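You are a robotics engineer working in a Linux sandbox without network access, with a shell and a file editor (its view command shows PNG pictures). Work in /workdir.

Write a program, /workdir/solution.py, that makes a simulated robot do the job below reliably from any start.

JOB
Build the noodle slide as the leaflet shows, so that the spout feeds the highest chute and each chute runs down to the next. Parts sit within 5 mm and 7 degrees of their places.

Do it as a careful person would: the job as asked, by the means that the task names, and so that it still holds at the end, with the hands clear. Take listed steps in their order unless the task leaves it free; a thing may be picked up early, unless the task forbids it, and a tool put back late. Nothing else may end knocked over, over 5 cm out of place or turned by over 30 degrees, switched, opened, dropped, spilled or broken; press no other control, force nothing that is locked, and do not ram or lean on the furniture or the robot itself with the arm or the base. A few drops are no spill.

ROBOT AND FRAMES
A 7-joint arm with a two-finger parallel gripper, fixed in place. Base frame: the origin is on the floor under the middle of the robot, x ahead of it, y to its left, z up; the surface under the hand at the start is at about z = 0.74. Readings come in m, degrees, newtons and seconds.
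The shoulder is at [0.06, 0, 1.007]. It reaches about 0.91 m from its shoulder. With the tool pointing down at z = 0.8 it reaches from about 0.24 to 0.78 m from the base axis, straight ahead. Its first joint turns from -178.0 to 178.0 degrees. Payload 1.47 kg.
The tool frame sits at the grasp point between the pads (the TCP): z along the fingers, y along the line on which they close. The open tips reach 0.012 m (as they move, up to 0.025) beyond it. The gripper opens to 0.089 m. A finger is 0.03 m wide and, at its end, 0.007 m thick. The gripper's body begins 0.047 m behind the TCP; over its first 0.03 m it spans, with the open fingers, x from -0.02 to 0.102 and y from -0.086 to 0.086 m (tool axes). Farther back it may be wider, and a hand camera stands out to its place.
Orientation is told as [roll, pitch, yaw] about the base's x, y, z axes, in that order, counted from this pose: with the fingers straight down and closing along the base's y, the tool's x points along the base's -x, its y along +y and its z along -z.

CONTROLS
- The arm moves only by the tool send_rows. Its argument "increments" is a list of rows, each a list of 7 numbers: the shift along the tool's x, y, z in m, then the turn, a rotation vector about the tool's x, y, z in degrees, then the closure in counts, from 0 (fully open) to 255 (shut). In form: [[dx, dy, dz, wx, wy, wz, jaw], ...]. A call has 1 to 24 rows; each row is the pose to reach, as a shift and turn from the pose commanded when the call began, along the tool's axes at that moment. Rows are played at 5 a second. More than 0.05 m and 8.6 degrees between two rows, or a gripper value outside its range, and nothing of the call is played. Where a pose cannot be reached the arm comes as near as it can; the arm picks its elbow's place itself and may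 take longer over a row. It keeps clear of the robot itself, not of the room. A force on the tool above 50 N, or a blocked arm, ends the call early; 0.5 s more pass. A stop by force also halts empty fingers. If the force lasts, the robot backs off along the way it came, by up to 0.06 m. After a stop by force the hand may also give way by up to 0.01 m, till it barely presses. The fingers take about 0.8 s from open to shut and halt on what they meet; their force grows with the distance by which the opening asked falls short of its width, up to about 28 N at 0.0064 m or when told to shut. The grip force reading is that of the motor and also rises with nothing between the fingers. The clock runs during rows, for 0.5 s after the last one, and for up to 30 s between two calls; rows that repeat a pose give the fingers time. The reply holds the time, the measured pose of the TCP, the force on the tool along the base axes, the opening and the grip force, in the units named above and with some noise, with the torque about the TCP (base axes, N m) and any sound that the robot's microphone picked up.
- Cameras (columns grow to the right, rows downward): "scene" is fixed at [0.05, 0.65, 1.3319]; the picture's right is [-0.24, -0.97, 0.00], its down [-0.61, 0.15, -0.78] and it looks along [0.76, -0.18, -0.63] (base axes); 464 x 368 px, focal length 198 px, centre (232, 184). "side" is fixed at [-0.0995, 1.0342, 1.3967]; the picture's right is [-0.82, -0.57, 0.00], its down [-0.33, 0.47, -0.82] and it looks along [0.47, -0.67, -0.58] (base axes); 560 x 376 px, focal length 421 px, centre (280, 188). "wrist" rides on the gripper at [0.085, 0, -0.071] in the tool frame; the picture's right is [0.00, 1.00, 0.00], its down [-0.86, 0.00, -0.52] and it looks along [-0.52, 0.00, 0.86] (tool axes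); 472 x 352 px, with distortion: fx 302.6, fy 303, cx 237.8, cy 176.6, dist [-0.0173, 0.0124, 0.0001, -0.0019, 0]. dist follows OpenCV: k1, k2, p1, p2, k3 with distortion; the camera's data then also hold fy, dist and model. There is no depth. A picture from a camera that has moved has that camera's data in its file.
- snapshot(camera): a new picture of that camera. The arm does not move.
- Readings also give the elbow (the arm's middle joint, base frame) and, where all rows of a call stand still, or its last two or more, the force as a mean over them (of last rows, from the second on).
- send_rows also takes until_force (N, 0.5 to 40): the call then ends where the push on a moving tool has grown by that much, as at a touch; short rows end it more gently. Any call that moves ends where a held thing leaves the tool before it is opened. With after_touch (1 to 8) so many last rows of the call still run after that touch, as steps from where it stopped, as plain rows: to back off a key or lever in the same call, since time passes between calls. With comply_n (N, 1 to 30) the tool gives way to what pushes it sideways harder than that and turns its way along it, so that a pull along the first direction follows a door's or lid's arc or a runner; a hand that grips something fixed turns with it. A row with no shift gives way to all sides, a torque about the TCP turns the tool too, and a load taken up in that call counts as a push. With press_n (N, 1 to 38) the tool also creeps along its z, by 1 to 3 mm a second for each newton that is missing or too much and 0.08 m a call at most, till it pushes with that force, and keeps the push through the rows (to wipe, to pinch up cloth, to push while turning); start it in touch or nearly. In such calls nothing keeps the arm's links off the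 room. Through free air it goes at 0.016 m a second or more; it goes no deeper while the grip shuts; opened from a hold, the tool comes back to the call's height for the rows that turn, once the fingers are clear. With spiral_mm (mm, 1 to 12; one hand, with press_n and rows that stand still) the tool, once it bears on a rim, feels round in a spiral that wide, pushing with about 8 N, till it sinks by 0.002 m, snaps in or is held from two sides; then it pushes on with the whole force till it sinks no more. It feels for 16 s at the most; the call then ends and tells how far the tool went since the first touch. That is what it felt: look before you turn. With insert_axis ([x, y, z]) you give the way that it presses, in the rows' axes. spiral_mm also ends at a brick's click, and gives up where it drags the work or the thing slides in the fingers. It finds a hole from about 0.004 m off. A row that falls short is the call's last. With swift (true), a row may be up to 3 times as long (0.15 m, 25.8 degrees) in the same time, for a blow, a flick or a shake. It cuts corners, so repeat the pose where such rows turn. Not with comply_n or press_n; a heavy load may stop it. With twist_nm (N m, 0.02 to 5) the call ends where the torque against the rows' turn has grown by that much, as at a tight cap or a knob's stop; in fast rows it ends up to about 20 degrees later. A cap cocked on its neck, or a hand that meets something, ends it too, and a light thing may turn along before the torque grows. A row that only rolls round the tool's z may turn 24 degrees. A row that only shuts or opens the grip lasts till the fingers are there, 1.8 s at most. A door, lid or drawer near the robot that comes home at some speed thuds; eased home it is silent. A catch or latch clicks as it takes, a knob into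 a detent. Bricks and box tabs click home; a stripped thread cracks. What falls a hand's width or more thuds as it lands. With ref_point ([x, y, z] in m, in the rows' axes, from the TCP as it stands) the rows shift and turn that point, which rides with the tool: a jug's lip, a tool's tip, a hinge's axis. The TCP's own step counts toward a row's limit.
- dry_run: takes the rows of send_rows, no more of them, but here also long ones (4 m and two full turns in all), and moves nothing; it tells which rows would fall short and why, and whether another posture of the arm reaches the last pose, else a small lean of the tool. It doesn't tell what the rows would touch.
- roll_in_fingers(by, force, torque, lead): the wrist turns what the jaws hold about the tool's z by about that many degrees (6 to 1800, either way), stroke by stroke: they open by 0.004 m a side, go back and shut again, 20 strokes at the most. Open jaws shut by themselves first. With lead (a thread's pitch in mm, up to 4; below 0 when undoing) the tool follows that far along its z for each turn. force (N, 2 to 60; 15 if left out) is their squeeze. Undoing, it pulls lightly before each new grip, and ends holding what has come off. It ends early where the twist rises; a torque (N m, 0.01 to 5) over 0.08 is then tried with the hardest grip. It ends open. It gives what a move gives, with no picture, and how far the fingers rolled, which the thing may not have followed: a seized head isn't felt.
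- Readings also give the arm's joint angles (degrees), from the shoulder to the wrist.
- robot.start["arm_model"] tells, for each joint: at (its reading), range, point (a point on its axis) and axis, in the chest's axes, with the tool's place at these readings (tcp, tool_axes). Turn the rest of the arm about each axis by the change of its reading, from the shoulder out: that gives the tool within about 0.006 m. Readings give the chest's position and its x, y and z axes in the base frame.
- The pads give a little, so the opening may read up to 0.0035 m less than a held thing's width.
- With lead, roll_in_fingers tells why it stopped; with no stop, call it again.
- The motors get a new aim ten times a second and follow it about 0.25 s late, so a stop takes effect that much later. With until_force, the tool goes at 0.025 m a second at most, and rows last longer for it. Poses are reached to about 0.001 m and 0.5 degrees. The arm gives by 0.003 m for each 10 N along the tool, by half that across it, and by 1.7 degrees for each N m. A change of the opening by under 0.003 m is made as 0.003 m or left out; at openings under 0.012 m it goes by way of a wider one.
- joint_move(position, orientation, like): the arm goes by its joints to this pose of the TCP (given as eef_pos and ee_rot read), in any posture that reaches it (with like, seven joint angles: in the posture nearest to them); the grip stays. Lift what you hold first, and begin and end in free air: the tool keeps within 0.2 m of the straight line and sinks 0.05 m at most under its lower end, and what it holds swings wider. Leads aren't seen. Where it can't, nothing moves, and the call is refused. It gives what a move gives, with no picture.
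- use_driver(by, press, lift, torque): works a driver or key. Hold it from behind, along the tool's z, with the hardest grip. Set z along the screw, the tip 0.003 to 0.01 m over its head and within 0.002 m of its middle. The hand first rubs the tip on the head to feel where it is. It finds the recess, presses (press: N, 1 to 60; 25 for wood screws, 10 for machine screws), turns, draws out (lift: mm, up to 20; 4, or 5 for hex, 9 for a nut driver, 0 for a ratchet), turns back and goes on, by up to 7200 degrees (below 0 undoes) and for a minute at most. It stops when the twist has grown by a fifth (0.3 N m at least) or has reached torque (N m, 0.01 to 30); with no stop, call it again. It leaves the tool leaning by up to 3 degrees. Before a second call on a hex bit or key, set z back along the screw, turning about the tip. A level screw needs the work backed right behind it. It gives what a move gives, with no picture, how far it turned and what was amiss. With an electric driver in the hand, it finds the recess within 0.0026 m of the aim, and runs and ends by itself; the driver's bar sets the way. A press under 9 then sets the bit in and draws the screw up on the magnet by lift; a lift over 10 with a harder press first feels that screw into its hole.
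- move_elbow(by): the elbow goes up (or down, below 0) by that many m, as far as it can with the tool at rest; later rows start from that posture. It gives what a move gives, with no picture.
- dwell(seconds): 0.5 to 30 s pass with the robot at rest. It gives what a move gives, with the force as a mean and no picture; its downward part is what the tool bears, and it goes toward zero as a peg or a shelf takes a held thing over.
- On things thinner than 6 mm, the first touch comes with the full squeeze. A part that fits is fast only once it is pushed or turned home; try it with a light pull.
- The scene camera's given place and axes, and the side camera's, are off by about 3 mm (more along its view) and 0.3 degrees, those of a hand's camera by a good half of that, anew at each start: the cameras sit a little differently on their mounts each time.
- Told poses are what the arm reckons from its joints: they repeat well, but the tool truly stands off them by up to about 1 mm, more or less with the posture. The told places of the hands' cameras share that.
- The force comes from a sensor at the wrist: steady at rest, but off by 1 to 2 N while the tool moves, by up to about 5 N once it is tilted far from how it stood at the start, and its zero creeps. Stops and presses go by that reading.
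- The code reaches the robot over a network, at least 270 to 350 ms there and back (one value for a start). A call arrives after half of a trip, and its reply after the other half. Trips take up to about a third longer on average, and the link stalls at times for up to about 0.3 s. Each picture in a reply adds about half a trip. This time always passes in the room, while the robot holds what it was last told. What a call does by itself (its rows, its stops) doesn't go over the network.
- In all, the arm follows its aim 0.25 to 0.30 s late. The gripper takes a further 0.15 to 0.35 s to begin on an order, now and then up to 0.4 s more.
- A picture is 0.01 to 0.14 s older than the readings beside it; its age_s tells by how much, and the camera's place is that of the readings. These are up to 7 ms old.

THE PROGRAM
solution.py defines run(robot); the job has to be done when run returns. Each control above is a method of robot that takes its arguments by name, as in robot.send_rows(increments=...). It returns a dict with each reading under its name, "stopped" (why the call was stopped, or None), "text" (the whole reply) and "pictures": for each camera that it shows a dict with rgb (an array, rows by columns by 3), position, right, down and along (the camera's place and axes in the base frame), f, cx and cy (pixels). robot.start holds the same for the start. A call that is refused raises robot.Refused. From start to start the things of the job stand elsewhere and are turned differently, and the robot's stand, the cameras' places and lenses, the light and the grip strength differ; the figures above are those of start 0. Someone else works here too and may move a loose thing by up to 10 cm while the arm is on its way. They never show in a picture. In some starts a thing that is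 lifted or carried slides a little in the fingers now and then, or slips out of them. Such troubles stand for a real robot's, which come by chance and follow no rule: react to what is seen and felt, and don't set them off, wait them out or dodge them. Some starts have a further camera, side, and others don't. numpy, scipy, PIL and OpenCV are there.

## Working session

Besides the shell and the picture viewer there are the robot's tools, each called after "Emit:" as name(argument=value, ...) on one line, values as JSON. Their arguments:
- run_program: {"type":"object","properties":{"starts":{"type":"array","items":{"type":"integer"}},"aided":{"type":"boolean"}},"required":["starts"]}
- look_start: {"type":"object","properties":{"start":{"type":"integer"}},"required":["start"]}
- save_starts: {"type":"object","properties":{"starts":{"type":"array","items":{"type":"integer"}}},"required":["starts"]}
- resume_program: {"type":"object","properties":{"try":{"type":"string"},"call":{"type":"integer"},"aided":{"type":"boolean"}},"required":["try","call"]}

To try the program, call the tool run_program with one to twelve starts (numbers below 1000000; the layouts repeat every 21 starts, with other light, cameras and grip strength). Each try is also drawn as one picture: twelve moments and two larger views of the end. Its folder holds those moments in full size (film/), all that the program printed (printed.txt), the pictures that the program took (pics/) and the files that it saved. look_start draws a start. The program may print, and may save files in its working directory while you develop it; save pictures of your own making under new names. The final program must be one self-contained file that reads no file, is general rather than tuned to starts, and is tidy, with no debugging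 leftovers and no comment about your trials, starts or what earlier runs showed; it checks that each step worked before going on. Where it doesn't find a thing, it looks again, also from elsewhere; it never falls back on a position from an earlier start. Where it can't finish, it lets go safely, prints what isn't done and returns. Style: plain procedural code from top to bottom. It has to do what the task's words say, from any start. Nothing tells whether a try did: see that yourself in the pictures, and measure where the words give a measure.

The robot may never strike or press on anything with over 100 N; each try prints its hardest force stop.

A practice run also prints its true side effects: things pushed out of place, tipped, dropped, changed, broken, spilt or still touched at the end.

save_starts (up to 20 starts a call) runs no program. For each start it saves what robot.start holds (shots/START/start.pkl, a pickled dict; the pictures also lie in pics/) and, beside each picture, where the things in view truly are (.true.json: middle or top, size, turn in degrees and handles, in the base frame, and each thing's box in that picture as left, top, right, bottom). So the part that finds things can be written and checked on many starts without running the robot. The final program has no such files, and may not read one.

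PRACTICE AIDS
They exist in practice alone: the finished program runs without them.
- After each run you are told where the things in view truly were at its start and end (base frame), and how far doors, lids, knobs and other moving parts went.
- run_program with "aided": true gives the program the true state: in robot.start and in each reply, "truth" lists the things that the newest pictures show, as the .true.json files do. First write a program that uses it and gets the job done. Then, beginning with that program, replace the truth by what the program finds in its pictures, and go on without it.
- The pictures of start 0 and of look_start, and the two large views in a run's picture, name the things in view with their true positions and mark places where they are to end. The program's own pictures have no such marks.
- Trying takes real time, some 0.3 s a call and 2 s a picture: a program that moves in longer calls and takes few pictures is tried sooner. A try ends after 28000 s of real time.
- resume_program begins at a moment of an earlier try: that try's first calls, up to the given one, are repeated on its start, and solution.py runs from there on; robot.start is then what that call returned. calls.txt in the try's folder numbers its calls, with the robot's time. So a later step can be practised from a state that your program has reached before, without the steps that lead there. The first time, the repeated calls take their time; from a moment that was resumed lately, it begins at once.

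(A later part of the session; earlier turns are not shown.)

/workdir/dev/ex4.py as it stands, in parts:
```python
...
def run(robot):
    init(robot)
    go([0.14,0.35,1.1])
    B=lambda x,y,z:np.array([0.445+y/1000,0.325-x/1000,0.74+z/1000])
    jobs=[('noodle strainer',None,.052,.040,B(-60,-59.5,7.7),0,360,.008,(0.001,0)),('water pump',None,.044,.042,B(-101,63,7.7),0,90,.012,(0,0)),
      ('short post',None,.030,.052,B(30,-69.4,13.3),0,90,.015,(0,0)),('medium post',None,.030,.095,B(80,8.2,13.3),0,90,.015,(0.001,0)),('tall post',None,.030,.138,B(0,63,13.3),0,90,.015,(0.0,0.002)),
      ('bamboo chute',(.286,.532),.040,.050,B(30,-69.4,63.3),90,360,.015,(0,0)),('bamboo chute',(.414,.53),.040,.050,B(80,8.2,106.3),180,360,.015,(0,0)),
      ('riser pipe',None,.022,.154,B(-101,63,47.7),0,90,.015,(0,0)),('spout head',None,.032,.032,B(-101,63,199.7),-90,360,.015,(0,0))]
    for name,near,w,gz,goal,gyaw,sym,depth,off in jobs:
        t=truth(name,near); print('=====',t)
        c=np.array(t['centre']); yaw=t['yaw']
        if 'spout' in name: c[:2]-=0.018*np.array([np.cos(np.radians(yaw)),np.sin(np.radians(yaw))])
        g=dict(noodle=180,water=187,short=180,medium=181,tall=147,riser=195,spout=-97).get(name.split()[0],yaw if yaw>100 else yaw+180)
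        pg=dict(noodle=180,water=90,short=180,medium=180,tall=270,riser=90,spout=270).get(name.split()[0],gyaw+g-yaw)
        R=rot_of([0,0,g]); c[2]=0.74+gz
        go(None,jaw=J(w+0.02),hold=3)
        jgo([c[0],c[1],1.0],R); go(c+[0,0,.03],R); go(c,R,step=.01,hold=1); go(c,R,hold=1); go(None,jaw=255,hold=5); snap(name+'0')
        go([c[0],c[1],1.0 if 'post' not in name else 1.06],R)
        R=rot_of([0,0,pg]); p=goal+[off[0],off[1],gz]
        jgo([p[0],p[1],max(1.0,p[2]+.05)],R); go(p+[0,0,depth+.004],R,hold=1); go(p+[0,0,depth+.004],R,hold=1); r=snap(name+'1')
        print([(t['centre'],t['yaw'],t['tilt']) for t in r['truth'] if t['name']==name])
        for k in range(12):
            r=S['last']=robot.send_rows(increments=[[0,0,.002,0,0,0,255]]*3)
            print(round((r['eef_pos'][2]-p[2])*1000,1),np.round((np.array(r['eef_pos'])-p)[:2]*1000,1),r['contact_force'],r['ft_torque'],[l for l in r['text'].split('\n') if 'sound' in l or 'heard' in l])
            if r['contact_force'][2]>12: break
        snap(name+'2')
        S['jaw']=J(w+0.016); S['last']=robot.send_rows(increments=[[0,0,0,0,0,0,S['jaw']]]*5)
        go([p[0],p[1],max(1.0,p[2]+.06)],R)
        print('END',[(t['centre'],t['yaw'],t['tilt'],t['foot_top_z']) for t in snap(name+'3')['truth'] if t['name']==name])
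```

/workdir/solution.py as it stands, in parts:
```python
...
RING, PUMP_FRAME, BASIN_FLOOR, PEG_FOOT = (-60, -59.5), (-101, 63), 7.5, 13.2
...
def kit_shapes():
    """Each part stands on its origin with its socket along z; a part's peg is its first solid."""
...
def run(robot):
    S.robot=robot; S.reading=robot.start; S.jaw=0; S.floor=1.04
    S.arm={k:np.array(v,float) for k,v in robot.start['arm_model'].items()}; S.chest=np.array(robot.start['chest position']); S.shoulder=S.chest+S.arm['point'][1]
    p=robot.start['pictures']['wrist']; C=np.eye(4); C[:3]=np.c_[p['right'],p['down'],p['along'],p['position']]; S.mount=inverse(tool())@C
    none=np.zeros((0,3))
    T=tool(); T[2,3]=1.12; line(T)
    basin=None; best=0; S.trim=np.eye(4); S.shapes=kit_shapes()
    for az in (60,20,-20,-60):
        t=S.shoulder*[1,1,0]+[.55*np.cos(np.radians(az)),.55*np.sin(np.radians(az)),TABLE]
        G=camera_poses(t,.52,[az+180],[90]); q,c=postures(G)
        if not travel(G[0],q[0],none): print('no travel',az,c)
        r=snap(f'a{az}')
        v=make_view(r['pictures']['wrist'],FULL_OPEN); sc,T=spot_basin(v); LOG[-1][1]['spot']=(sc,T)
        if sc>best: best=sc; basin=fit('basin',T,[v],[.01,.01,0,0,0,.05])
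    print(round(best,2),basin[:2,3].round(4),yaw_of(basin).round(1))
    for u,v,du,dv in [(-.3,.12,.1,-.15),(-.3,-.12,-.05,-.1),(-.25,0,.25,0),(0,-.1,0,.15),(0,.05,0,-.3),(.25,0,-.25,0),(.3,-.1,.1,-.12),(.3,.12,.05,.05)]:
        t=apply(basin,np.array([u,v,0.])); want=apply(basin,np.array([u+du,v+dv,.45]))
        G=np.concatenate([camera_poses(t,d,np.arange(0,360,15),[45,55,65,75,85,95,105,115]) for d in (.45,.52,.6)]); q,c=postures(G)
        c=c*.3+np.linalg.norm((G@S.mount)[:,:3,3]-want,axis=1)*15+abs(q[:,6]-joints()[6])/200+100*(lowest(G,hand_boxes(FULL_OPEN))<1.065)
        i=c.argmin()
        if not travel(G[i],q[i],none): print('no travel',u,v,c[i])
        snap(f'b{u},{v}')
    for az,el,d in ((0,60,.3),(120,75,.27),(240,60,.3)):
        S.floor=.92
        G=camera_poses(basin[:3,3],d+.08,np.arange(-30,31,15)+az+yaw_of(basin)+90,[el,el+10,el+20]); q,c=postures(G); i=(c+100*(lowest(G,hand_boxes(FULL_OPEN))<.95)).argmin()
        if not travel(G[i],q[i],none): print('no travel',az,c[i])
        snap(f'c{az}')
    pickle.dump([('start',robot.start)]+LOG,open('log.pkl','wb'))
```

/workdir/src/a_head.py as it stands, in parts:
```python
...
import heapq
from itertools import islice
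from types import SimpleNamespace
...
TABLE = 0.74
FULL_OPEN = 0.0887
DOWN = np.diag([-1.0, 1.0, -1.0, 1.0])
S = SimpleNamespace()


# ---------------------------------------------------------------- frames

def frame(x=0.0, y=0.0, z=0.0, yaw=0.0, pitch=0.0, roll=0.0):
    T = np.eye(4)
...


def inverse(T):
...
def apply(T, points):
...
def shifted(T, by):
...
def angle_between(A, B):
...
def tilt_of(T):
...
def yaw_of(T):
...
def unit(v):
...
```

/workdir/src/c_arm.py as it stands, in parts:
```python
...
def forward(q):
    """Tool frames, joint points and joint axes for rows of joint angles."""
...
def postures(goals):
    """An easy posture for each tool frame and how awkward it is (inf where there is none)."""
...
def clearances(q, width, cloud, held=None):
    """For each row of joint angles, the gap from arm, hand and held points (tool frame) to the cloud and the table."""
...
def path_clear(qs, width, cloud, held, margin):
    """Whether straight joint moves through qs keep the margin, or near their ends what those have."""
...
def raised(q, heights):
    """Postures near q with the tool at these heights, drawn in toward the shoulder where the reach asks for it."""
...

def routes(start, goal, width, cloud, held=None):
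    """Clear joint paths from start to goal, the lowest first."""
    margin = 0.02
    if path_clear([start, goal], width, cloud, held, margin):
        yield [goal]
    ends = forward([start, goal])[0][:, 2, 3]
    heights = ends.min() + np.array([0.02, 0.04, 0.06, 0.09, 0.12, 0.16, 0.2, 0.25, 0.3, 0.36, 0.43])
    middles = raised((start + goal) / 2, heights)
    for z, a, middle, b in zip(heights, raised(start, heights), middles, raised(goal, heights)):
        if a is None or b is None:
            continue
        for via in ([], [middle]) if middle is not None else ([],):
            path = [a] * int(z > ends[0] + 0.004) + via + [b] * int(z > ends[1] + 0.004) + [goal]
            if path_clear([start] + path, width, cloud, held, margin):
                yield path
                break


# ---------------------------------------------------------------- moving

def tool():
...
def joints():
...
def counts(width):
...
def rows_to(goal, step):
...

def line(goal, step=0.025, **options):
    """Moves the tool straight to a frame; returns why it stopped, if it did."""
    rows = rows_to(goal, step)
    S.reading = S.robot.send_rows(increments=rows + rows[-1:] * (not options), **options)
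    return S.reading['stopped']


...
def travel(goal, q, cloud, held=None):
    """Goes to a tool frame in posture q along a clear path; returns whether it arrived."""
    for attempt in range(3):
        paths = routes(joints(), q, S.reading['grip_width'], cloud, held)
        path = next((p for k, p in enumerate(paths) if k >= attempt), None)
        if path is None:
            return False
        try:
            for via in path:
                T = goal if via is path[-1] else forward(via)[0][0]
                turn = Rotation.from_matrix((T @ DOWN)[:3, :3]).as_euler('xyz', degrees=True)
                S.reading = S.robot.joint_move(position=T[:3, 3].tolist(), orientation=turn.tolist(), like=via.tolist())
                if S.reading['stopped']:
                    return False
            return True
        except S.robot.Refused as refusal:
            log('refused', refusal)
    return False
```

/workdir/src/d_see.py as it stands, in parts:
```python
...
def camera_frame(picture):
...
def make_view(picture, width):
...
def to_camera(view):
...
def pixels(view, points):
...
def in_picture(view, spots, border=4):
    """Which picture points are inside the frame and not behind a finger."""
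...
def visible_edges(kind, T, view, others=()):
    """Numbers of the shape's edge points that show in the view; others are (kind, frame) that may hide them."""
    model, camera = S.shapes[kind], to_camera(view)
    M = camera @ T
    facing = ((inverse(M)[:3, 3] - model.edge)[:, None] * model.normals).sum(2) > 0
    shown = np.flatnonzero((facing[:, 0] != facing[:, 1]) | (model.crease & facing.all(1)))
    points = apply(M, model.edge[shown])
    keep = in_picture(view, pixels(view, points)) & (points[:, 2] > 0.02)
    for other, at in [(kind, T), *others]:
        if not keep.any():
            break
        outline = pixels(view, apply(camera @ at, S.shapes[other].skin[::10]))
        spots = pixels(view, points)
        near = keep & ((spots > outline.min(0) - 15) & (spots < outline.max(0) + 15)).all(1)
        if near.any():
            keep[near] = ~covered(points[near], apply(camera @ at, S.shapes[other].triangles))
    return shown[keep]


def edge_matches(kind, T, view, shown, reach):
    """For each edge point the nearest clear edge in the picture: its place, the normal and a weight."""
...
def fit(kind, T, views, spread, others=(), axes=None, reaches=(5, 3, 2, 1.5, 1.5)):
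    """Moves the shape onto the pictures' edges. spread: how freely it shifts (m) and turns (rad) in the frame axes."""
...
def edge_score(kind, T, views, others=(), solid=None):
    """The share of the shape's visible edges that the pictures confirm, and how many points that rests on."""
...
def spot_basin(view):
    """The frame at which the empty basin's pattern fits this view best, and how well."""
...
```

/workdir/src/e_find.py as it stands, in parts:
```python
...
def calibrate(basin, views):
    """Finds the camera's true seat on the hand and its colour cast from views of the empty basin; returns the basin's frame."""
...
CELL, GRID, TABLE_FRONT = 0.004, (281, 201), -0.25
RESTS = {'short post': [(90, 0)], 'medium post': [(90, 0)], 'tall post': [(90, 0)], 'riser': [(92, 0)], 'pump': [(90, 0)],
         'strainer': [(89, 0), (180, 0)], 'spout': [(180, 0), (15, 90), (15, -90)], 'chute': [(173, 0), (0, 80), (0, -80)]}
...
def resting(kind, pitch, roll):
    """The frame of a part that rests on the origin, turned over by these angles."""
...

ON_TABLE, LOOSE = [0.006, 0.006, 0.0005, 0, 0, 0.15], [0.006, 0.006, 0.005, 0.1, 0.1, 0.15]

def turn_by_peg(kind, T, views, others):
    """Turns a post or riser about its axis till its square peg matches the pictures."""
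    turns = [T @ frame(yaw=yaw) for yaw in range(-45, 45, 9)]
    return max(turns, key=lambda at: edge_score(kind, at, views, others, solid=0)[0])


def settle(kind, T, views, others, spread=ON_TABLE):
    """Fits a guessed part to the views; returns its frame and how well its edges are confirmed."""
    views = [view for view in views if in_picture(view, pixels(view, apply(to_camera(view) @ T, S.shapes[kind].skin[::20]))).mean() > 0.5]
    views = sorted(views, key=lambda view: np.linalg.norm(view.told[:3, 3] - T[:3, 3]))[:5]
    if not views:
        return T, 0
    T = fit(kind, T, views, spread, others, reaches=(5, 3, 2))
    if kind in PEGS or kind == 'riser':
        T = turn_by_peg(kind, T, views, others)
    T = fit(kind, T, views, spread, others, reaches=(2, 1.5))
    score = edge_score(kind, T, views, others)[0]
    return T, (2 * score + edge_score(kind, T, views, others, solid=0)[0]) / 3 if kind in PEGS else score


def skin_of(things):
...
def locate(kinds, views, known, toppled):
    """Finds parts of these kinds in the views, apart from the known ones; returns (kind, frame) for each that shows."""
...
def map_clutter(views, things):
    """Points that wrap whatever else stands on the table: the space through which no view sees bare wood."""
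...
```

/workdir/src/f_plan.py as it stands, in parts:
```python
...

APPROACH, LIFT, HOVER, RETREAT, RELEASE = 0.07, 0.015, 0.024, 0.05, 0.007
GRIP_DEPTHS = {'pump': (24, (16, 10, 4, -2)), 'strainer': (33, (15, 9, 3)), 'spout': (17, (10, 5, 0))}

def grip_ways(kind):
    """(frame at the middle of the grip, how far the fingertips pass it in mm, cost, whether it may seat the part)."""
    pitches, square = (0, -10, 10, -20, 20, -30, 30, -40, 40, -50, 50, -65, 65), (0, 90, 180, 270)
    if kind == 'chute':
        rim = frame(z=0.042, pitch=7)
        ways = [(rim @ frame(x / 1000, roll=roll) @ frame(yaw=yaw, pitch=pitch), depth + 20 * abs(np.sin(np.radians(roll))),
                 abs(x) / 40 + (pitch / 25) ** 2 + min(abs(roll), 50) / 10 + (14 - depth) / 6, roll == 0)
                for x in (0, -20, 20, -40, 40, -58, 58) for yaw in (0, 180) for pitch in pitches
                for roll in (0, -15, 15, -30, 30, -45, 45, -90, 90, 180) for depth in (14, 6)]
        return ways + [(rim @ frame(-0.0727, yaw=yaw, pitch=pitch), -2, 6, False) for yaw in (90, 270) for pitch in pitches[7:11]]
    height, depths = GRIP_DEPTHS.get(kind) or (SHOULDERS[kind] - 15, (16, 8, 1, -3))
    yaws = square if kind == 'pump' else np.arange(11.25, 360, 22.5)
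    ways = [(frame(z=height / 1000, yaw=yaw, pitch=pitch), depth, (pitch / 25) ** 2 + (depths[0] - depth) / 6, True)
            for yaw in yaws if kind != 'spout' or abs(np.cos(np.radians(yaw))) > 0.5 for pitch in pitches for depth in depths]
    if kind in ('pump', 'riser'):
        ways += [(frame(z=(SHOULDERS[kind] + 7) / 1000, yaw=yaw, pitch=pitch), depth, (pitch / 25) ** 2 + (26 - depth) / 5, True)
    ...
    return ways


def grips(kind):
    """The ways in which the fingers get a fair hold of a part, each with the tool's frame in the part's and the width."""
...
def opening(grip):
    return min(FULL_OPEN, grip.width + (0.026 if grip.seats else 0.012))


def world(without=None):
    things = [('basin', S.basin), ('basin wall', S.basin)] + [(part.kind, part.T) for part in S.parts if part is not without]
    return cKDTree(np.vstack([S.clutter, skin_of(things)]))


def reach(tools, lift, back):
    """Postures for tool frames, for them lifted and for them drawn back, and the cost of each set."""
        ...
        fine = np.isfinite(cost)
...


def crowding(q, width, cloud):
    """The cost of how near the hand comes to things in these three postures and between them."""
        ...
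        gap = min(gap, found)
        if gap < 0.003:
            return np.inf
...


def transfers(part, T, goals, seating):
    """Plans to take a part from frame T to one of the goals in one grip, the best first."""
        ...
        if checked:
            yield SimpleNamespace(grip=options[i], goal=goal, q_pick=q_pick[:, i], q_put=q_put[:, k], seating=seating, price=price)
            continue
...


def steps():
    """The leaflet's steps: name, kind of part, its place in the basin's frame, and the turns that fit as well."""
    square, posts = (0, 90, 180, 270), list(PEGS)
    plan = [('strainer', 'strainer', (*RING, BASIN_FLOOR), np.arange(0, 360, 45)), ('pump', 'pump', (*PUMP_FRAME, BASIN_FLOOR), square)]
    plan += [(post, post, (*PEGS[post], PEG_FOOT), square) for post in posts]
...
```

```bash
cd /workdir; python - <<'E'
s=open('src/f_plan.py').read()
s=s.replace("(14 - depth) / 6, roll == 0)","(14 - depth) / 6, abs(roll) <= 15)")
s=s.replace("APPROACH, LIFT, HOVER, RETREAT, RELEASE = 0.07, 0.015,","APPROACH, LIFT, HOVER, RETREAT, RELEASE = 0.07, 0.018,")
s=s.replace("""    return min(FULL_OPEN, grip.width + (0.026 if grip.seats else 0.012))""","""    return grip.width + (0.022 if grip.seats else 0.012)""")
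a=s.index("def world"); b=s.index("def reach")
s=s[:a]+'''def things(without=None):
    """(kind, frame) of the basin and of the parts whose places are known."""
    basin = [] if S.basin is None else [('basin', S.basin), ('basin wall', S.basin)]
    return basin + [(part.kind, part.T) for part in S.parts if part is not without and part is not S.held and part.T is not None]


def world(without=None):
    return cKDTree(np.vstack([S.clutter, skin_of(things(without))]))


'''+s[b:]
s=s.replace("seating=seating, price=price)","price=price)")
s=s.replace('''def steps():''','''def free_spots(part, near):
    """Roomy places on the table within easy reach, the best first, as frames."""
    x, y = np.mgrid[-0.4:0.41:0.02, TABLE_FRONT + 0.05:0.2:0.02]
    spots = apply(S.area, np.c_[x.ravel(), y.ravel(), np.zeros(x.size)])
    room = cKDTree(world(part).data[:, :2]).query(spots[:, :2])[0]
    room = np.minimum(room, y.ravel() - TABLE_FRONT + 0.02)
    cost = (25 * np.maximum(0, 0.11 - room) + 8 * np.maximum(0, abs(np.linalg.norm(spots[:, :2] - S.shoulder[:2], axis=1) - 0.5) - 0.08)
            + 2 * np.linalg.norm(spots[:, :2] - near[:2], axis=1) + np.where(room > 0.04, 0, np.inf))
    while np.isfinite(cost.min()):
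        spot = spots[cost.argmin()]
        cost[np.linalg.norm(spots - spot, axis=1) < 0.09] = np.inf
        yield frame(*spot[:2], TABLE)


def rests_at(part, spot, rests):
    """Frames in which a part can rest at this spot, clear of other things."""
    cloud, skin = world(part), S.shapes[part.kind].skin[::4]
    frames = [spot @ frame(yaw=yaw) @ resting(part.kind, *rest) for rest in rests for yaw in range(0, 360, 30)]
    return [T for T in frames if cloud.query(apply(T, skin), distance_upper_bound=0.03)[0].min() > 0.018]


def plan_move(part, step):
    """A grip that seats the part at once, or else one that brings it to a better place or posture on the table."""
    places = S.basin @ step.places
    plan = next(transfers(part, part.T, places, True), None)
    if plan:
        return plan, True
    for spot in islice(free_spots(part, part.T[:3, 3]), 4):
        tried = []
        for plan in islice(transfers(part, part.T, rests_at(part, spot, [(0, 0)]), False), 60):
            if not any(plan.goal is goal for goal in tried):
                tried.append(plan.goal)
                if next(transfers(part, plan.goal, places, True), None):
                    return plan, False
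    for spot in islice(free_spots(part, part.T[:3, 3]), 4):
        plan = next(transfers(part, part.T, rests_at(part, spot, [rest for rest in RESTS[part.kind] if rest[0] < 135]), False), None)
        if plan:
            return plan, False
    raise Trouble(f'no way to take the {part.kind}')


def steps():''')
s=s.replace("""    plan = [('strainer', 'strainer', (*RING, BASIN_FLOOR), np.arange(0, 360, 45))""","""    plan = [('strainer', 'strainer', (*RING, BASIN_FLOOR), range(0, 360, 90))""")
open('src/f_plan.py','w').write(s)

s=open('src/a_head.py').read()
s=s.replace('''S = SimpleNamespace()
''','''S = SimpleNamespace()


class Trouble(Exception):
    """Something did not go as planned; the robot takes stock before it goes on."""
''')
open('src/a_head.py','w').write(s)

s=open('src/c_arm.py').read()
a=s.index("def routes"); b=s.index("# ---------------------------------------------------------------- moving")
s=s[:a]+'''def routes(start, goal, width, cloud, held=None):
    """Clear joint paths from start to goal: roomy ones before tight ones, low ones before high ones."""
    ends = forward([start, goal])[0][:, 2, 3]
    heights = ends.min() + np.array([0.02, 0.04, 0.06, 0.09, 0.12, 0.16, 0.2, 0.25, 0.3, 0.36, 0.43])
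    paths = [[goal]]
    for z, a, middle, b in zip(heights, raised(start, heights), raised((start + goal) / 2, heights), raised(goal, heights)):
        if a is not None and b is not None:
            paths += [[a] * int(z > ends[0] + 0.004) + via + [b] * int(z > ends[1] + 0.004) + [goal]
                      for via in [[], [middle]][:1 + (middle is not None)]]
    for margin in (0.02, 0.008):
        yield from (path for path in paths if path_clear([start] + path, width, cloud, held, margin))


'''+s[b:]
a=s.index("def line(")
s=s[:a]+'''def take_reading(reading):
    S.reading = reading
    if S.held and ('left the tool' in (reading['stopped'] or '') or reading['grip_width'] < S.held.width - 0.008):
        S.held.T, S.held, S.jaw = None, None, 0
        raise Trouble('the part slipped out of the fingers')


def line(goal, step=0.025, **options):
    """Moves the tool straight to a frame; returns why it stopped, if it did."""
    rows = rows_to(goal, step)
    take_reading(S.robot.send_rows(increments=rows + rows[-1:] * (not options), **options))
    log('line', S.reading['stopped'] or '', quiet=not S.reading['stopped'])
    return S.reading['stopped']


def set_jaw(width):
    S.jaw = counts(width)
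    take_reading(S.robot.send_rows(increments=[[0, 0, 0, 0, 0, 0, S.jaw]] * 2))


def joint_move(goal, q):
    """Goes to a tool frame in posture q; returns whether the robot found a way."""
    turn = Rotation.from_matrix((goal @ DOWN)[:3, :3]).as_euler('xyz', degrees=True)
    try:
        take_reading(S.robot.joint_move(position=goal[:3, 3].tolist(), orientation=turn.tolist(), like=q.tolist()))
    except S.robot.Refused:
        log('refused', q.round(), joints())
        return False
    if S.reading['stopped']:
        raise Trouble('the arm was stopped: ' + S.reading['stopped'])
    return True


def travel(goal, q, cloud):
    """Goes to a tool frame in posture q along a clear path; returns whether it arrived."""
    held = S.held and apply(S.held.in_hand, S.shapes[S.held.kind].skin[::3])
    for attempt in range(3):
        path = next(islice(routes(joints(), q, S.reading['grip_width'], cloud, held), attempt, None), None)
        if path is None:
            log('no route', q.round(), joints())
            return False
        if all(joint_move(forward(via)[0][0], via) for via in path[:-1]) and joint_move(goal, q):
            return True
    return False
'''
open('src/c_arm.py','w').write(s)
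E
cat > src/g_look.py <<'E'
# ---------------------------------------------------------------- looking round

EYE = np.array([[0, 0, 1, 0], [1, 0, 0, 0], [0, 1, 0, 0], [0, 0, 0, 1.0]])
SURVEY = [(0, -0.1), (-0.3, -0.12), (-0.3, 0.12), (0, 0.1), (0.3, 0.12), (0.3, -0.12)]


def snap():
    return make_view(S.robot.snapshot(camera='wrist')['pictures']['wrist'], S.reading['grip_width'])


def look_at(target, distance, views):
    """Adds a view of the target to the views, from another side than those that show it already."""
    cameras = np.array([frame(*target, yaw, pitch) @ frame(-distance * share) @ EYE
                        for yaw in range(0, 360, 20) for pitch in (54, 66, 78, 90, 102, 114) for share in (0.9, 1.1)])
    tools = cameras @ inverse(S.mount)
    q, cost = postures(tools)
    cost += abs(q - joints()).sum(1) / 500 + 1.5 * (1 + cameras[:, 2, 2]) + np.maximum(0, -25 - q[:, 1]) / 5
    for view in views:
        if in_picture(view, pixels(view, apply(to_camera(view), target)), 30):
            apart = np.linalg.norm(cameras[:, :3, 2] - unit(target - view.told[:3, 3]), axis=1)
            cost += 3 * np.exp(-(apart / 0.35) ** 2) + 0.7 * np.exp(-(angle_between(cameras, view.told) / 60) ** 2)
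    cloud = world()
    order = np.argsort(cost)[:np.isfinite(cost).sum()]
    roomy = (k for k, gap in zip(order, clearances(q[order], S.reading['grip_width'], cloud)) if gap > 0.025)
    if len(order) and any(travel(tools[k], q[k], cloud) for k in islice(roomy, 5)):
        views.append(snap())


def showing(kind, T, views):
    """The views that show most of a thing, the nearest first."""
    points = apply(T, S.shapes[kind].skin[::20])
    views = [view for view in views if in_picture(view, pixels(view, apply(to_camera(view), points))).mean() > 0.5]
    return sorted(views, key=lambda view: np.linalg.norm(view.told[:3, 3] - T[:3, 3]))


def fit_basin(T, views, reaches=(5, 3, 2, 1.5)):
    """The basin's frame near T, if the views confirm it."""
    views = showing('basin', T, views)[:4] or views[-1:]
    others = [('basin wall', T)] + [(part.kind, T @ part.place) for part in S.parts if part.place is not None]
    others += [(S.held.kind, tool() @ S.held.in_hand)] if S.held else []
    T = fit('basin', T, views, [0.004, 0.004, 0, 0, 0, 0.02], others, reaches=reaches)
    score, count = edge_score('basin', T, views, others)
    log('basin score %.2f %d' % (score, count), quiet=score > 0.55)
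    return T if score > 0.42 or (count < 60 and S.basin is not None and np.allclose(T, S.basin, atol=0.004)) else None


def set_basin(T):
    S.basin = T
    for part in S.parts:
        if part.place is not None:
            part.T = T @ part.place


def find_basin(targets):
    """Looks at one target after the other till the basin shows."""
    views = []
    for target in targets:
        count = len(views)
        look_at(target, 0.5, views)
        if len(views) > count:
            score, T = spot_basin(views[-1])
            T = fit_basin(T, views[-1:], (7, 5, 3, 2, 1.5)) if score > 0.35 else None
            if T is not None:
                return set_basin(T)
    raise Trouble('the basin is not in sight')


def seat_of(kind, T):
    """The place in the basin's frame where a part with this frame is seated, if any."""
    local = inverse(S.basin) @ T
    for step in S.steps:
        for place in step.places if step.kind == kind else ():
            off = inverse(place) @ local
            if np.hypot(*off[:2, 3]) < 0.0035 and abs(off[2, 3]) < 0.004 and tilt_of(off) < 4 and (kind == 'strainer' or abs(yaw_of(off)) < 15):
                return place
    return None


def note(part, T):
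    part.T, part.place = T, None if T is None else seat_of(part.kind, T)
    if part.place is not None:
        part.T = S.basin @ part.place
    log('note', part.kind, None if T is None else part.place is not None, part=part, T=T, quiet=T is not None)


def check_parts(views):
    """Fits the known parts anew where the views show them, and forgets those that are no longer there."""
    for part in S.parts:
        if part.T is not None and len(showing(part.kind, part.T, views)) > 1:
            upright = part.place is None and abs(part.T[2, 3] - TABLE) < 0.003 and tilt_of(part.T) < 1
            T, score = settle(part.kind, part.T, views, things(part), ON_TABLE if upright else LOOSE)
            log('check', part.kind, round(score, 2), quiet=score > 0.55)
            note(part, T if score > 0.45 else None)


def search_parts(views, toppled):
    """Looks in the views for the parts whose places are unknown; returns whether all are known now."""
    lost = [part for part in S.parts if part.T is None]
    if lost:
        for kind, T in locate([part.kind for part in lost], views, things()[2:], toppled):
            note(next(part for part in lost if part.kind == kind and part.T is None), T)
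    return all(part.T is not None for part in S.parts)


def survey(views, rounds):
    """Adds views of the whole work area."""
    for x, y in (SURVEY + SURVEY[::-1])[:6 * rounds]:
        look_at(apply(S.area, np.array([x, y, 0.03])), 0.5, views)


def first_look():
    """Finds the basin, the camera's true seat, the parts and whatever else stands about."""
    S.floor = TABLE + 0.28
    find_basin([np.r_[S.shoulder[:2] + radius * np.array([np.cos(turn), np.sin(turn)]), TABLE]
                for radius in (0.56, 0.7, 0.4) for turn in np.radians([40, 5, -35, -70, 75])])
    S.area, views = frame(*S.basin[:2, 3], TABLE, yaw_of(S.basin)), []
    survey(views, 2)
    T = fit_basin(S.basin, views)
    if T is None:
        raise Trouble('the basin has moved')
    set_basin(calibrate(T, views))
    if not search_parts(views, False):
        survey(views, 1)
        search_parts(views, False) or search_parts(views, True)
    S.clutter = map_clutter(views, things()[1:])
    S.floor = TABLE
    log('survey', views=views)


def rise():
    """Takes the empty hand up, over the height of anything loose."""
    hand = tool()
    if hand[2, 3] < TABLE + 0.26:
        line(hand @ frame(z=-0.03))
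        q = raised(joints(), [TABLE + 0.27])[0]
        if q is not None and path_clear([joints(), q], S.reading['grip_width'], world(), None, 0.008):
            joint_move(forward(q)[0][0], q)


def take_stock(near):
    """Looks again, first round the place of a trouble and then everywhere, till all things are accounted for."""
    rise()
    set_jaw(FULL_OPEN)
    S.floor, views = TABLE + 0.17, []
    try:
        for target in [near] * 3 + [S.basin[:3, 3]] * 2:
            look_at(np.r_[target[:2], TABLE + 0.05], 0.42, views)
        T = fit_basin(S.basin, views)
        if T is None:
            find_basin([S.basin[:3, 3]] * 4)
        else:
            set_basin(T)
        for attempt in range(3):
            check_parts(views)
            if search_parts(views, True):
                break
            survey(views, 1)
    finally:
        S.floor = TABLE
        log('stock', views=views)
E
cat > src/h_job.py <<'E'
# ---------------------------------------------------------------- picking and putting

IN_HAND = [0.003, 0.0008, 0.003, 0.02, 0.1, 0.05]


def pads_frame(T):
    """A frame between the pads with y along the closing line and z as near as can be to the part's axis."""
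    axes = tool() @ frame(z=0.012)
    x = unit(np.cross(axes[:3, 1], T[:3, 2]) + 0.01 * axes[:3, 0])
    axes[:3, 0], axes[:3, 2] = x, np.cross(x, axes[:3, 1])
    return axes


def pick(part, plan):
    """Takes the part in the planned grip, after a close look, and lifts it."""
    grip, others = plan.grip, things(part)
    set_jaw(opening(grip))
    if not travel(part.T @ grip.at @ frame(z=-APPROACH), plan.q_pick[2], world()):
        raise Trouble(f'no way to the {part.kind}')
    upright = abs(part.T[2, 3] - TABLE) < 0.003 and tilt_of(part.T) < 1
    spread = ON_TABLE if upright else PROPPED
    view = snap()
    T, score = settle(part.kind, part.T, [view], others, spread)
    log('near %.2f' % score, part=part, T=T, view=view)
    if score < 0.42:
        note(part, None)
        raise Trouble(f'the {part.kind} is not where it was')
    part.T, part.place = T, None
    line(T @ grip.at @ frame(z=-0.05))
    if line(T @ grip.at, 0.01, until_force=6):
        raise Trouble(f'the fingers met something at the {part.kind}')
    set_jaw(0)
    width = S.reading['grip_width']
    if abs(width - grip.width) > 0.005:
        set_jaw(opening(grip))
        raise Trouble(f'the fingers missed the {part.kind}')
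    view = snap()
    T = tool() @ inverse(grip.at)
    T = fit(part.kind, T, [view], IN_HAND[:3] + [0.005, 0.005, 0.1] if grip.seats else IN_HAND[:3] + [0.1] * 3, others, pads_frame(T), (9, 6, 3, 2, 1.5))
    seen = fit(part.kind, T, [view], IN_HAND, others, pads_frame(T), (3, 2, 1.5))
    part.in_hand, part.bias, part.width, S.held = inverse(tool()) @ T, inverse(seen) @ T, width, part
    part.score = edge_score(part.kind, seen, [view], others)[0]
    log('held %.2f w %.1f/%.1f' % (part.score, width * 1e3, grip.width * 1e3), part=part, T=T, view=view, bias=part.bias)
    line(shifted(tool(), [0, 0, LIFT]), 0.006)


def look_in_hand(part, view):
    """Measures anew how the part sits in the fingers; returns how far it has slid (m)."""
    before = tool() @ part.in_hand
    axes, others = pads_frame(before), things()
    guess = before @ inverse(part.bias)
    seen = fit(part.kind, guess, [view], IN_HAND, others, axes, (3, 2, 1.5))
    score = edge_score(part.kind, seen, [view], others)[0]
    if score < 0.85 * part.score:
        slides = [axes @ frame(x / 1000, 0, z / 1000, pitch=pitch) @ inverse(axes) @ guess
                  for x in range(-9, 10, 3) for z in range(-15, 7, 3) for pitch in range(-30, 31, 5)]
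        for T in heapq.nlargest(5, slides, lambda T: rough_score(part.kind, T, view)):
            T = fit(part.kind, T, [view], IN_HAND, others, axes, (7, 5, 3, 2, 1.5))
            seen, score = max((seen, score), (T, edge_score(part.kind, T, [view], others)[0]), key=lambda found: found[1])
    after = seen @ part.bias
    part.in_hand = inverse(tool()) @ after
    skin = S.shapes[part.kind].skin
    slid = np.linalg.norm(apply(after, skin) - apply(before, skin), axis=1).max()
    log('hand %.2f slid %.1f' % (score, slid * 1e3), part=part, T=after, view=view)
    return slid


def rough_score(kind, T, view):
    shown = visible_edges(kind, T, view, None)
    spots, across, weight = edge_matches(kind, T, view, shown, 4)
    miss = ((pixels(view, apply(to_camera(view) @ T, S.shapes[kind].edge[shown])) - spots) * across).sum(1)
    return (weight * np.exp(-0.5 * (miss / 2.5) ** 2)).sum() / (len(shown) + 20)


def go_over(part, goals):
    """Carries the held part to just over the easiest of the goals; returns which."""
    cloud = world()
    tools = np.array(goals) @ inverse(part.in_hand)
    q, cost = reach(tools, HOVER, RETREAT)
    cost += abs(q[0, :, 6] - joints()[6]) / 200
    for k in np.flatnonzero(np.isfinite(cost)):
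        cost[k] += crowding(q[:, k], part.width + RELEASE, cloud, 0.001)
    for k in np.argsort(cost)[:min(3, np.isfinite(cost).sum())]:
        if travel(shifted(tools[k], [0, 0, HOVER]), q[1, k], cloud):
            return k
    raise Trouble(f'no way to put down the {part.kind}')


def lower(part, goal):
    """Lowers the held part toward the goal till it touches; returns how far above the goal it stays."""
    line(shifted(goal @ inverse(part.in_hand), [0, 0, -0.003]), 0.003, until_force=5)
    gap = (tool() @ part.in_hand)[2, 3] - goal[2, 3]
    log('gap %.1f' % (gap * 1e3), S.reading['contact_force'])
    return gap


def let_go(part, T):
    """Opens the fingers, draws them back and looks where the part has ended."""
    S.held = None
    set_jaw(part.width + RELEASE)
    line(tool() @ frame(z=-RETREAT), 0.008)
    set_jaw(0.07)
    view = snap()
    on_table = abs(T[2, 3] - TABLE) < 0.003 and tilt_of(T) < 1
    T, score = settle(part.kind, T, [view], things(part), ON_TABLE if on_table else PROPPED)
    log('put %.2f' % score, part=part, T=T, view=view)
    note(part, T if score > 0.42 else None)


def seat(part, step):
    """Seats the held part in its place, feeling for it where it does not go in at once."""
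    places, depth = step.places, {'strainer': 0.007, 'pump': 0.011}.get(part.kind, 0.014)
    shifts = [(0, 0, 0), (0, 0, 5), (0, 0, -5)] + [(r * np.cos(a), r * np.sin(a), 0) for r in (0.002, 0.004) for a in np.arange(6) * 2.4 + r * 300]
    for attempt in range(5):
        place = places[go_over(part, S.basin @ places)]
        view = snap()
        slid = look_in_hand(part, view)
        T = fit_basin(S.basin, [view], (4, 3, 2, 1.5))
        if T is None:
            raise Trouble('the basin is not where it was')
        log('basin', (T[:2, 3] - S.basin[:2, 3]).round(4) * 1e3, round(yaw_of(T) - yaw_of(S.basin), 1))
        set_basin(T)
        if slid > 0.004:
            continue
        goal = S.basin @ place
        for x, y, yaw in islice(cycle(shifts), 3 * attempt, 3 * attempt + 3):
            aim = goal @ frame(x, y, 0, yaw)
            line(shifted(aim @ inverse(part.in_hand), [0, 0, depth + 0.004]), 0.006)
            if lower(part, aim) < depth - 0.005:
                return let_go(part, goal)
            line(shifted(tool(), [0, 0, 0.005]), 0.006)
        line(shifted(tool(), [0, 0, 0.006]), 0.006)
    raise Trouble(f'the {part.kind} does not go in')


def set_down(part, goals):
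    """Puts the held part on the table in one of these frames."""
    for attempt in range(3):
        goal = goals[go_over(part, goals)]
        if look_in_hand(part, snap()) < 0.004:
            break
    line(shifted(goal @ inverse(part.in_hand), [0, 0, 0.012]), 0.006)
    lower(part, goal)
    let_go(part, goal)


def free_hand():
    """Gets rid of a held part gently: on a free spot if there is a way to one, else on whatever lies below."""
    for rests in ([(0, 0)], RESTS[S.held.kind]) if S.held else ():
        for spot in islice(free_spots(S.held, tool()[:3, 3]), 3):
            try:
                return set_down(S.held, rests_at(S.held, spot, rests))
            except Trouble as trouble:
                print(trouble)
                if not S.held:
                    return
    if S.held:
        part, S.held = S.held, None
        line(shifted(tool(), [0, 0, TABLE + 0.03 - tool()[2, 3]]), 0.015, until_force=5)
        set_jaw(part.width + 0.015)
        note(part, None)


# ---------------------------------------------------------------- the job

def done(step):
    return any(part.kind == step.kind and part.place is not None and np.allclose(part.place[:3, 3], step.places[0][:3, 3]) for part in S.parts)


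def do_step(step):
    """Moves a part once: into its place, or to where it can be gripped better."""
    loose = [part for part in S.parts if part.kind == step.kind and part.T is not None and part.place is None]
    if not loose:
        raise Trouble(f'no {step.kind} in sight')
    part = min(loose, key=lambda part: np.linalg.norm(part.T[:2, 3] - S.shoulder[:2]))
    S.focus = part.T[:3, 3]
    plan, seating = plan_move(part, step)
    log('==', step.name, 'seat' if seating else 'move', 'price %.1f grip %.1f' % (plan.price, plan.grip.cost))
    pick(part, plan)
    S.focus = None
    seat(part, step) if seating else set_down(part, [plan.goal])
    if part.T is None or (seating and part.place is None):
        raise Trouble(f'the {part.kind} did not stay in its place')


def start_up(robot):
    S.robot, S.reading, S.jaw, S.held, S.focus = robot, robot.start, 0, None, None
    S.arm = {key: np.array(value, float) for key, value in robot.start['arm_model'].items()}
    S.chest = np.array(robot.start['chest position'])
    S.shoulder = S.chest + S.arm['point'][1]
    S.mount, S.trim = inverse(tool()) @ camera_frame(robot.start['pictures']['wrist']), np.eye(4)
    S.shapes, S.steps = kit_shapes(), steps()
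    S.grips = {kind: grips(kind) for kind in RESTS}
    S.basin, S.clutter, S.floor = None, np.zeros((1, 3)), TABLE
    S.parts = [SimpleNamespace(kind=step.kind, T=None, place=None) for step in S.steps]


def run(robot):
    start_up(robot)
    first_look()
    troubles, unsure, checked = 0, False, False
    for turn in range(60):
        try:
            free_hand()
            if unsure:
                take_stock(tool()[:3, 3] if S.focus is None else S.focus)
                unsure = False
            step = next((step for step in S.steps if not done(step)), None)
            if step:
                checked = False
                do_step(step)
            elif checked:
                break
            else:
                take_stock(S.basin[:3, 3])
                checked = True
        except Trouble as trouble:
            print(trouble)
            troubles, unsure = troubles + 1, True
            if troubles > 4:
                break
    free_hand()
    rise()
    missing = [step.name for step in S.steps if not done(step)]
    print('not done: ' + ', '.join(missing) if missing else 'the noodle slide is built')
    log('end')
E
python - <<'E'
s=open('/workdir/src/e_find.py').read()
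s=s.replace("ON_TABLE, LOOSE = [0.006, 0.006, 0.0005, 0, 0, 0.15], [0.006, 0.006, 0.005, 0.1, 0.1, 0.15]","ON_TABLE = [0.006, 0.006, 0.0002, 0, 0, 0.15]\nPROPPED = [0.004, 0.004, 0.001, 0.01, 0.01, 0.15]\nLOOSE = [0.006, 0.006, 0.005, 0.1, 0.1, 0.15]")
s=s.replace("""    views = [view for view in views if in_picture(view, pixels(view, apply(to_camera(view) @ T, S.shapes[kind].skin[::20]))).mean() > 0.5]
    views = sorted(views, key=lambda view: np.linalg.norm(view.told[:3, 3] - T[:3, 3]))[:5]
""","""    views = showing(kind, T, views)[:5]
""")
s=s.replace("T = fit(kind, T, views, spread, others, reaches=(5, 3, 2))","T = fit(kind, T, views, spread, others, reaches=(5, 3, 2) if len(views) > 1 else (9, 6, 3, 2))")
open('/workdir/src/e_find.py','w').write(s)
s=open('/workdir/src/d_see.py').read()
s=s.replace("    for other, at in [(kind, T), *others]:","    for other, at in [] if others is None else [(kind, T), *others]:")
open('/workdir/src/d_see.py','w').write(s)
s=open('/workdir/src/f_plan.py').read()
s=s.replace("def crowding(q, width, cloud):","def crowding(q, width, cloud, least=0.003):").replace("if gap < 0.003:","if gap < least:")
open('/workdir/src/f_plan.py','w').write(s)
s=open('/workdir/src/a_head.py').read()
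s=s.replace("import islice","import cycle, islice")
open('/workdir/src/a_head.py','w').write(s)
E
cat > dev/devlog.py <<'E'


# ---- dev logging
import pickle, time as _time
LOGS = []
_KIND = {'chute': 'bamboo chute', 'strainer': 'noodle strainer', 'pump': 'water pump', 'riser': 'riser pipe', 'spout': 'spout head'}
_MID = {'short post': (0, 0, .032), 'medium post': (0, 0, .0535), 'tall post': (0, 0, .075), 'riser': (0, 0, .083), 'pump': (0, 0, .027), 'strainer': (0, 0, .024), 'spout': (.018, 0, .016), 'chute': (0, 0, .026)}
def _slim(v): return dict(rgb=v.rgb, told=v.told, K=v.K, width=v.width, fingers=np.packbits(v.fingers))
def log(*a, quiet=False, part=None, T=None, view=None, views=None, **more):
    txt = ' '.join(str(x) for x in a)[:150]
    truth = getattr(S, 'truth', None)
    if part is not None and T is not None and truth:
        m = apply(T, np.array(_MID[part.kind])); c = [t for t in truth if t['name'] == _KIND.get(part.kind, part.kind)]
        if c:
            t = min(c, key=lambda t: np.linalg.norm(t['centre'] - m)); per = 360 if part.kind in ('chute', 'spout') else 90
            txt += ' err %s yaw %.0f tilt %.0f/%d' % (((m - t['centre']) * 1e3).round().astype(int).tolist(), (yaw_of(T) - t['yaw'] + per / 2) % per - per / 2, tilt_of(T), t['tilt'])
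    txt = '%4.0f ' % S.reading['time'] + txt
    LOGS.append(dict(txt=txt, quiet=quiet, kind=part and part.kind, T=T, view=view and _slim(view), views=views and [_slim(v) for v in views], more=more, truth=truth,
                     reading={k: v for k, v in S.reading.items() if k not in ('pictures', 'text', 'truth', 'arm_model')}, basin=S.basin, trim=S.trim, cast=getattr(S, 'cast', None),
                     area=getattr(S, 'area', None), clutter=S.clutter if views else None, held=S.held and (S.held.kind, S.held.in_hand), parts=[(p.kind, p.T, p.place) for p in S.parts]))
    open('trace.txt', 'a').write(txt + '\n')
class _Robot:
    def __init__(s, r): s.r = r; s.start = r.start; s.Refused = r.Refused
    def __getattr__(s, name):
        def f(**k):
            out = getattr(s.r, name)(**k)
            if out.get('truth'): S.truth = out['truth']
            if out.get('stopped') and 'until_force' not in k: open('trace.txt', 'a').write('STOP %s %s\n' % (name, out['stopped']))
            return out
        return f
_run = run
_print = print
def print(*a):
    log('PRINT', *a); _print(*a)
def run(robot):
    t0 = _time.process_time()
    try: _run(_Robot(robot))
    finally:
        pickle.dump((robot.start, LOGS), open('log.pkl', 'wb')); _print('cpu %.0f' % (_time.process_time() - t0))
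E
cat > dev/build.sh <<'E'
#!/bin/bash
cd /workdir
python - "$1" <<'P'
import glob,sys,re
src='\n\n\n'.join(open(f).read().strip('\n') for f in sorted(glob.glob('src/[a-z]_*.py')))+'\n'
if sys.argv[1]=='final': src=''.join(l for l in src.splitlines(True) if not l.strip().startswith('log('))
else: src+=open('dev/devlog.py').read()
compile(src,'solution.py','exec'); open('solution.py','w').write(src); print(src.count('\n'),'lines')
P
E
chmod +x dev/build.sh; dev/build.sh dev
```

```text
1303 lines
```

Emit:
run_program(starts=[10], aided=true)

```text
start 10: the program ran to its end; ended at 564 s after 279 calls; force stops 0; side effects: none; picture: runs/014_start10/film.png
truly, at the start (base frame, m): short post middle [0.61, 0.084, 0.772], turned -93.0 degrees; bamboo chute middle [0.39, 0.447, 0.766], turned -91.0 degrees; medium post middle [0.388, 0.203, 0.794], turned 53.0 degrees; bamboo chute middle [0.469, 0.565, 0.766], turned -88.0 degrees; tall post middle [0.677, 0.154, 0.815], turned 90.0 degrees; bamboo chute middle [0.596, 0.562, 0.766], turned -117.0 degrees; noodle strainer middle [0.317, 0.549, 0.764], turned -15.0 degrees; water pump middle [0.35, 0.083, 0.767], turned 31.0 degrees; riser pipe middle [0.512, 0.078, 0.823], turned 100.0 degrees; spout head middle [0.4, 0.0, 0.756], turned -46.0 degrees; plate hoop middle [0.484, -0.115, 0.776], turned -180.0 degrees; plate hoop middle [0.432, -0.115, 0.776], turned -180.0 degrees; plate hoop middle [0.536, -0.115, 0.776], turned -180.0 degrees; plate hoop middle [0.38, -0.115, 0.776], turned -180.0 degrees; plate hoop middle [0.588, -0.115, 0.776], turned -180.0 degrees; plate hoop middle [0.64, -0.115, 0.776], turned -180.0 degrees
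truly, at the end (base frame, m): short post middle [0.477, 0.295, 0.785], turned -89.0 degrees; bamboo chute middle [0.477, 0.294, 0.829], turned 91.0 degrees; medium post middle [0.555, 0.245, 0.806], turned 91.0 degrees; bamboo chute middle [0.556, 0.245, 0.872], turned -180.0 degrees; tall post middle [0.61, 0.325, 0.828], turned 90.0 degrees; bamboo chute middle [0.609, 0.327, 0.915], turned -90.0 degrees; noodle strainer middle [0.486, 0.385, 0.771], turned -10.0 degrees; water pump middle [0.609, 0.426, 0.774], turned 90.0 degrees; riser pipe middle [0.506, 0.068, 0.823], turned 89.0 degrees; spout head middle [0.4, 0.0, 0.756], turned -46.0 degrees; slide basin middle [0.545, 0.325, 0.755], turned -90.0 degrees; leaflet middle [0.852, 0.341, 0.873], turned -90.0 degrees
no way to put down the riser
no way to take the short post
no way to put down the riser
no way to take the short post
no way to take the short post
not done: short post, riser, spout
cpu 499
```

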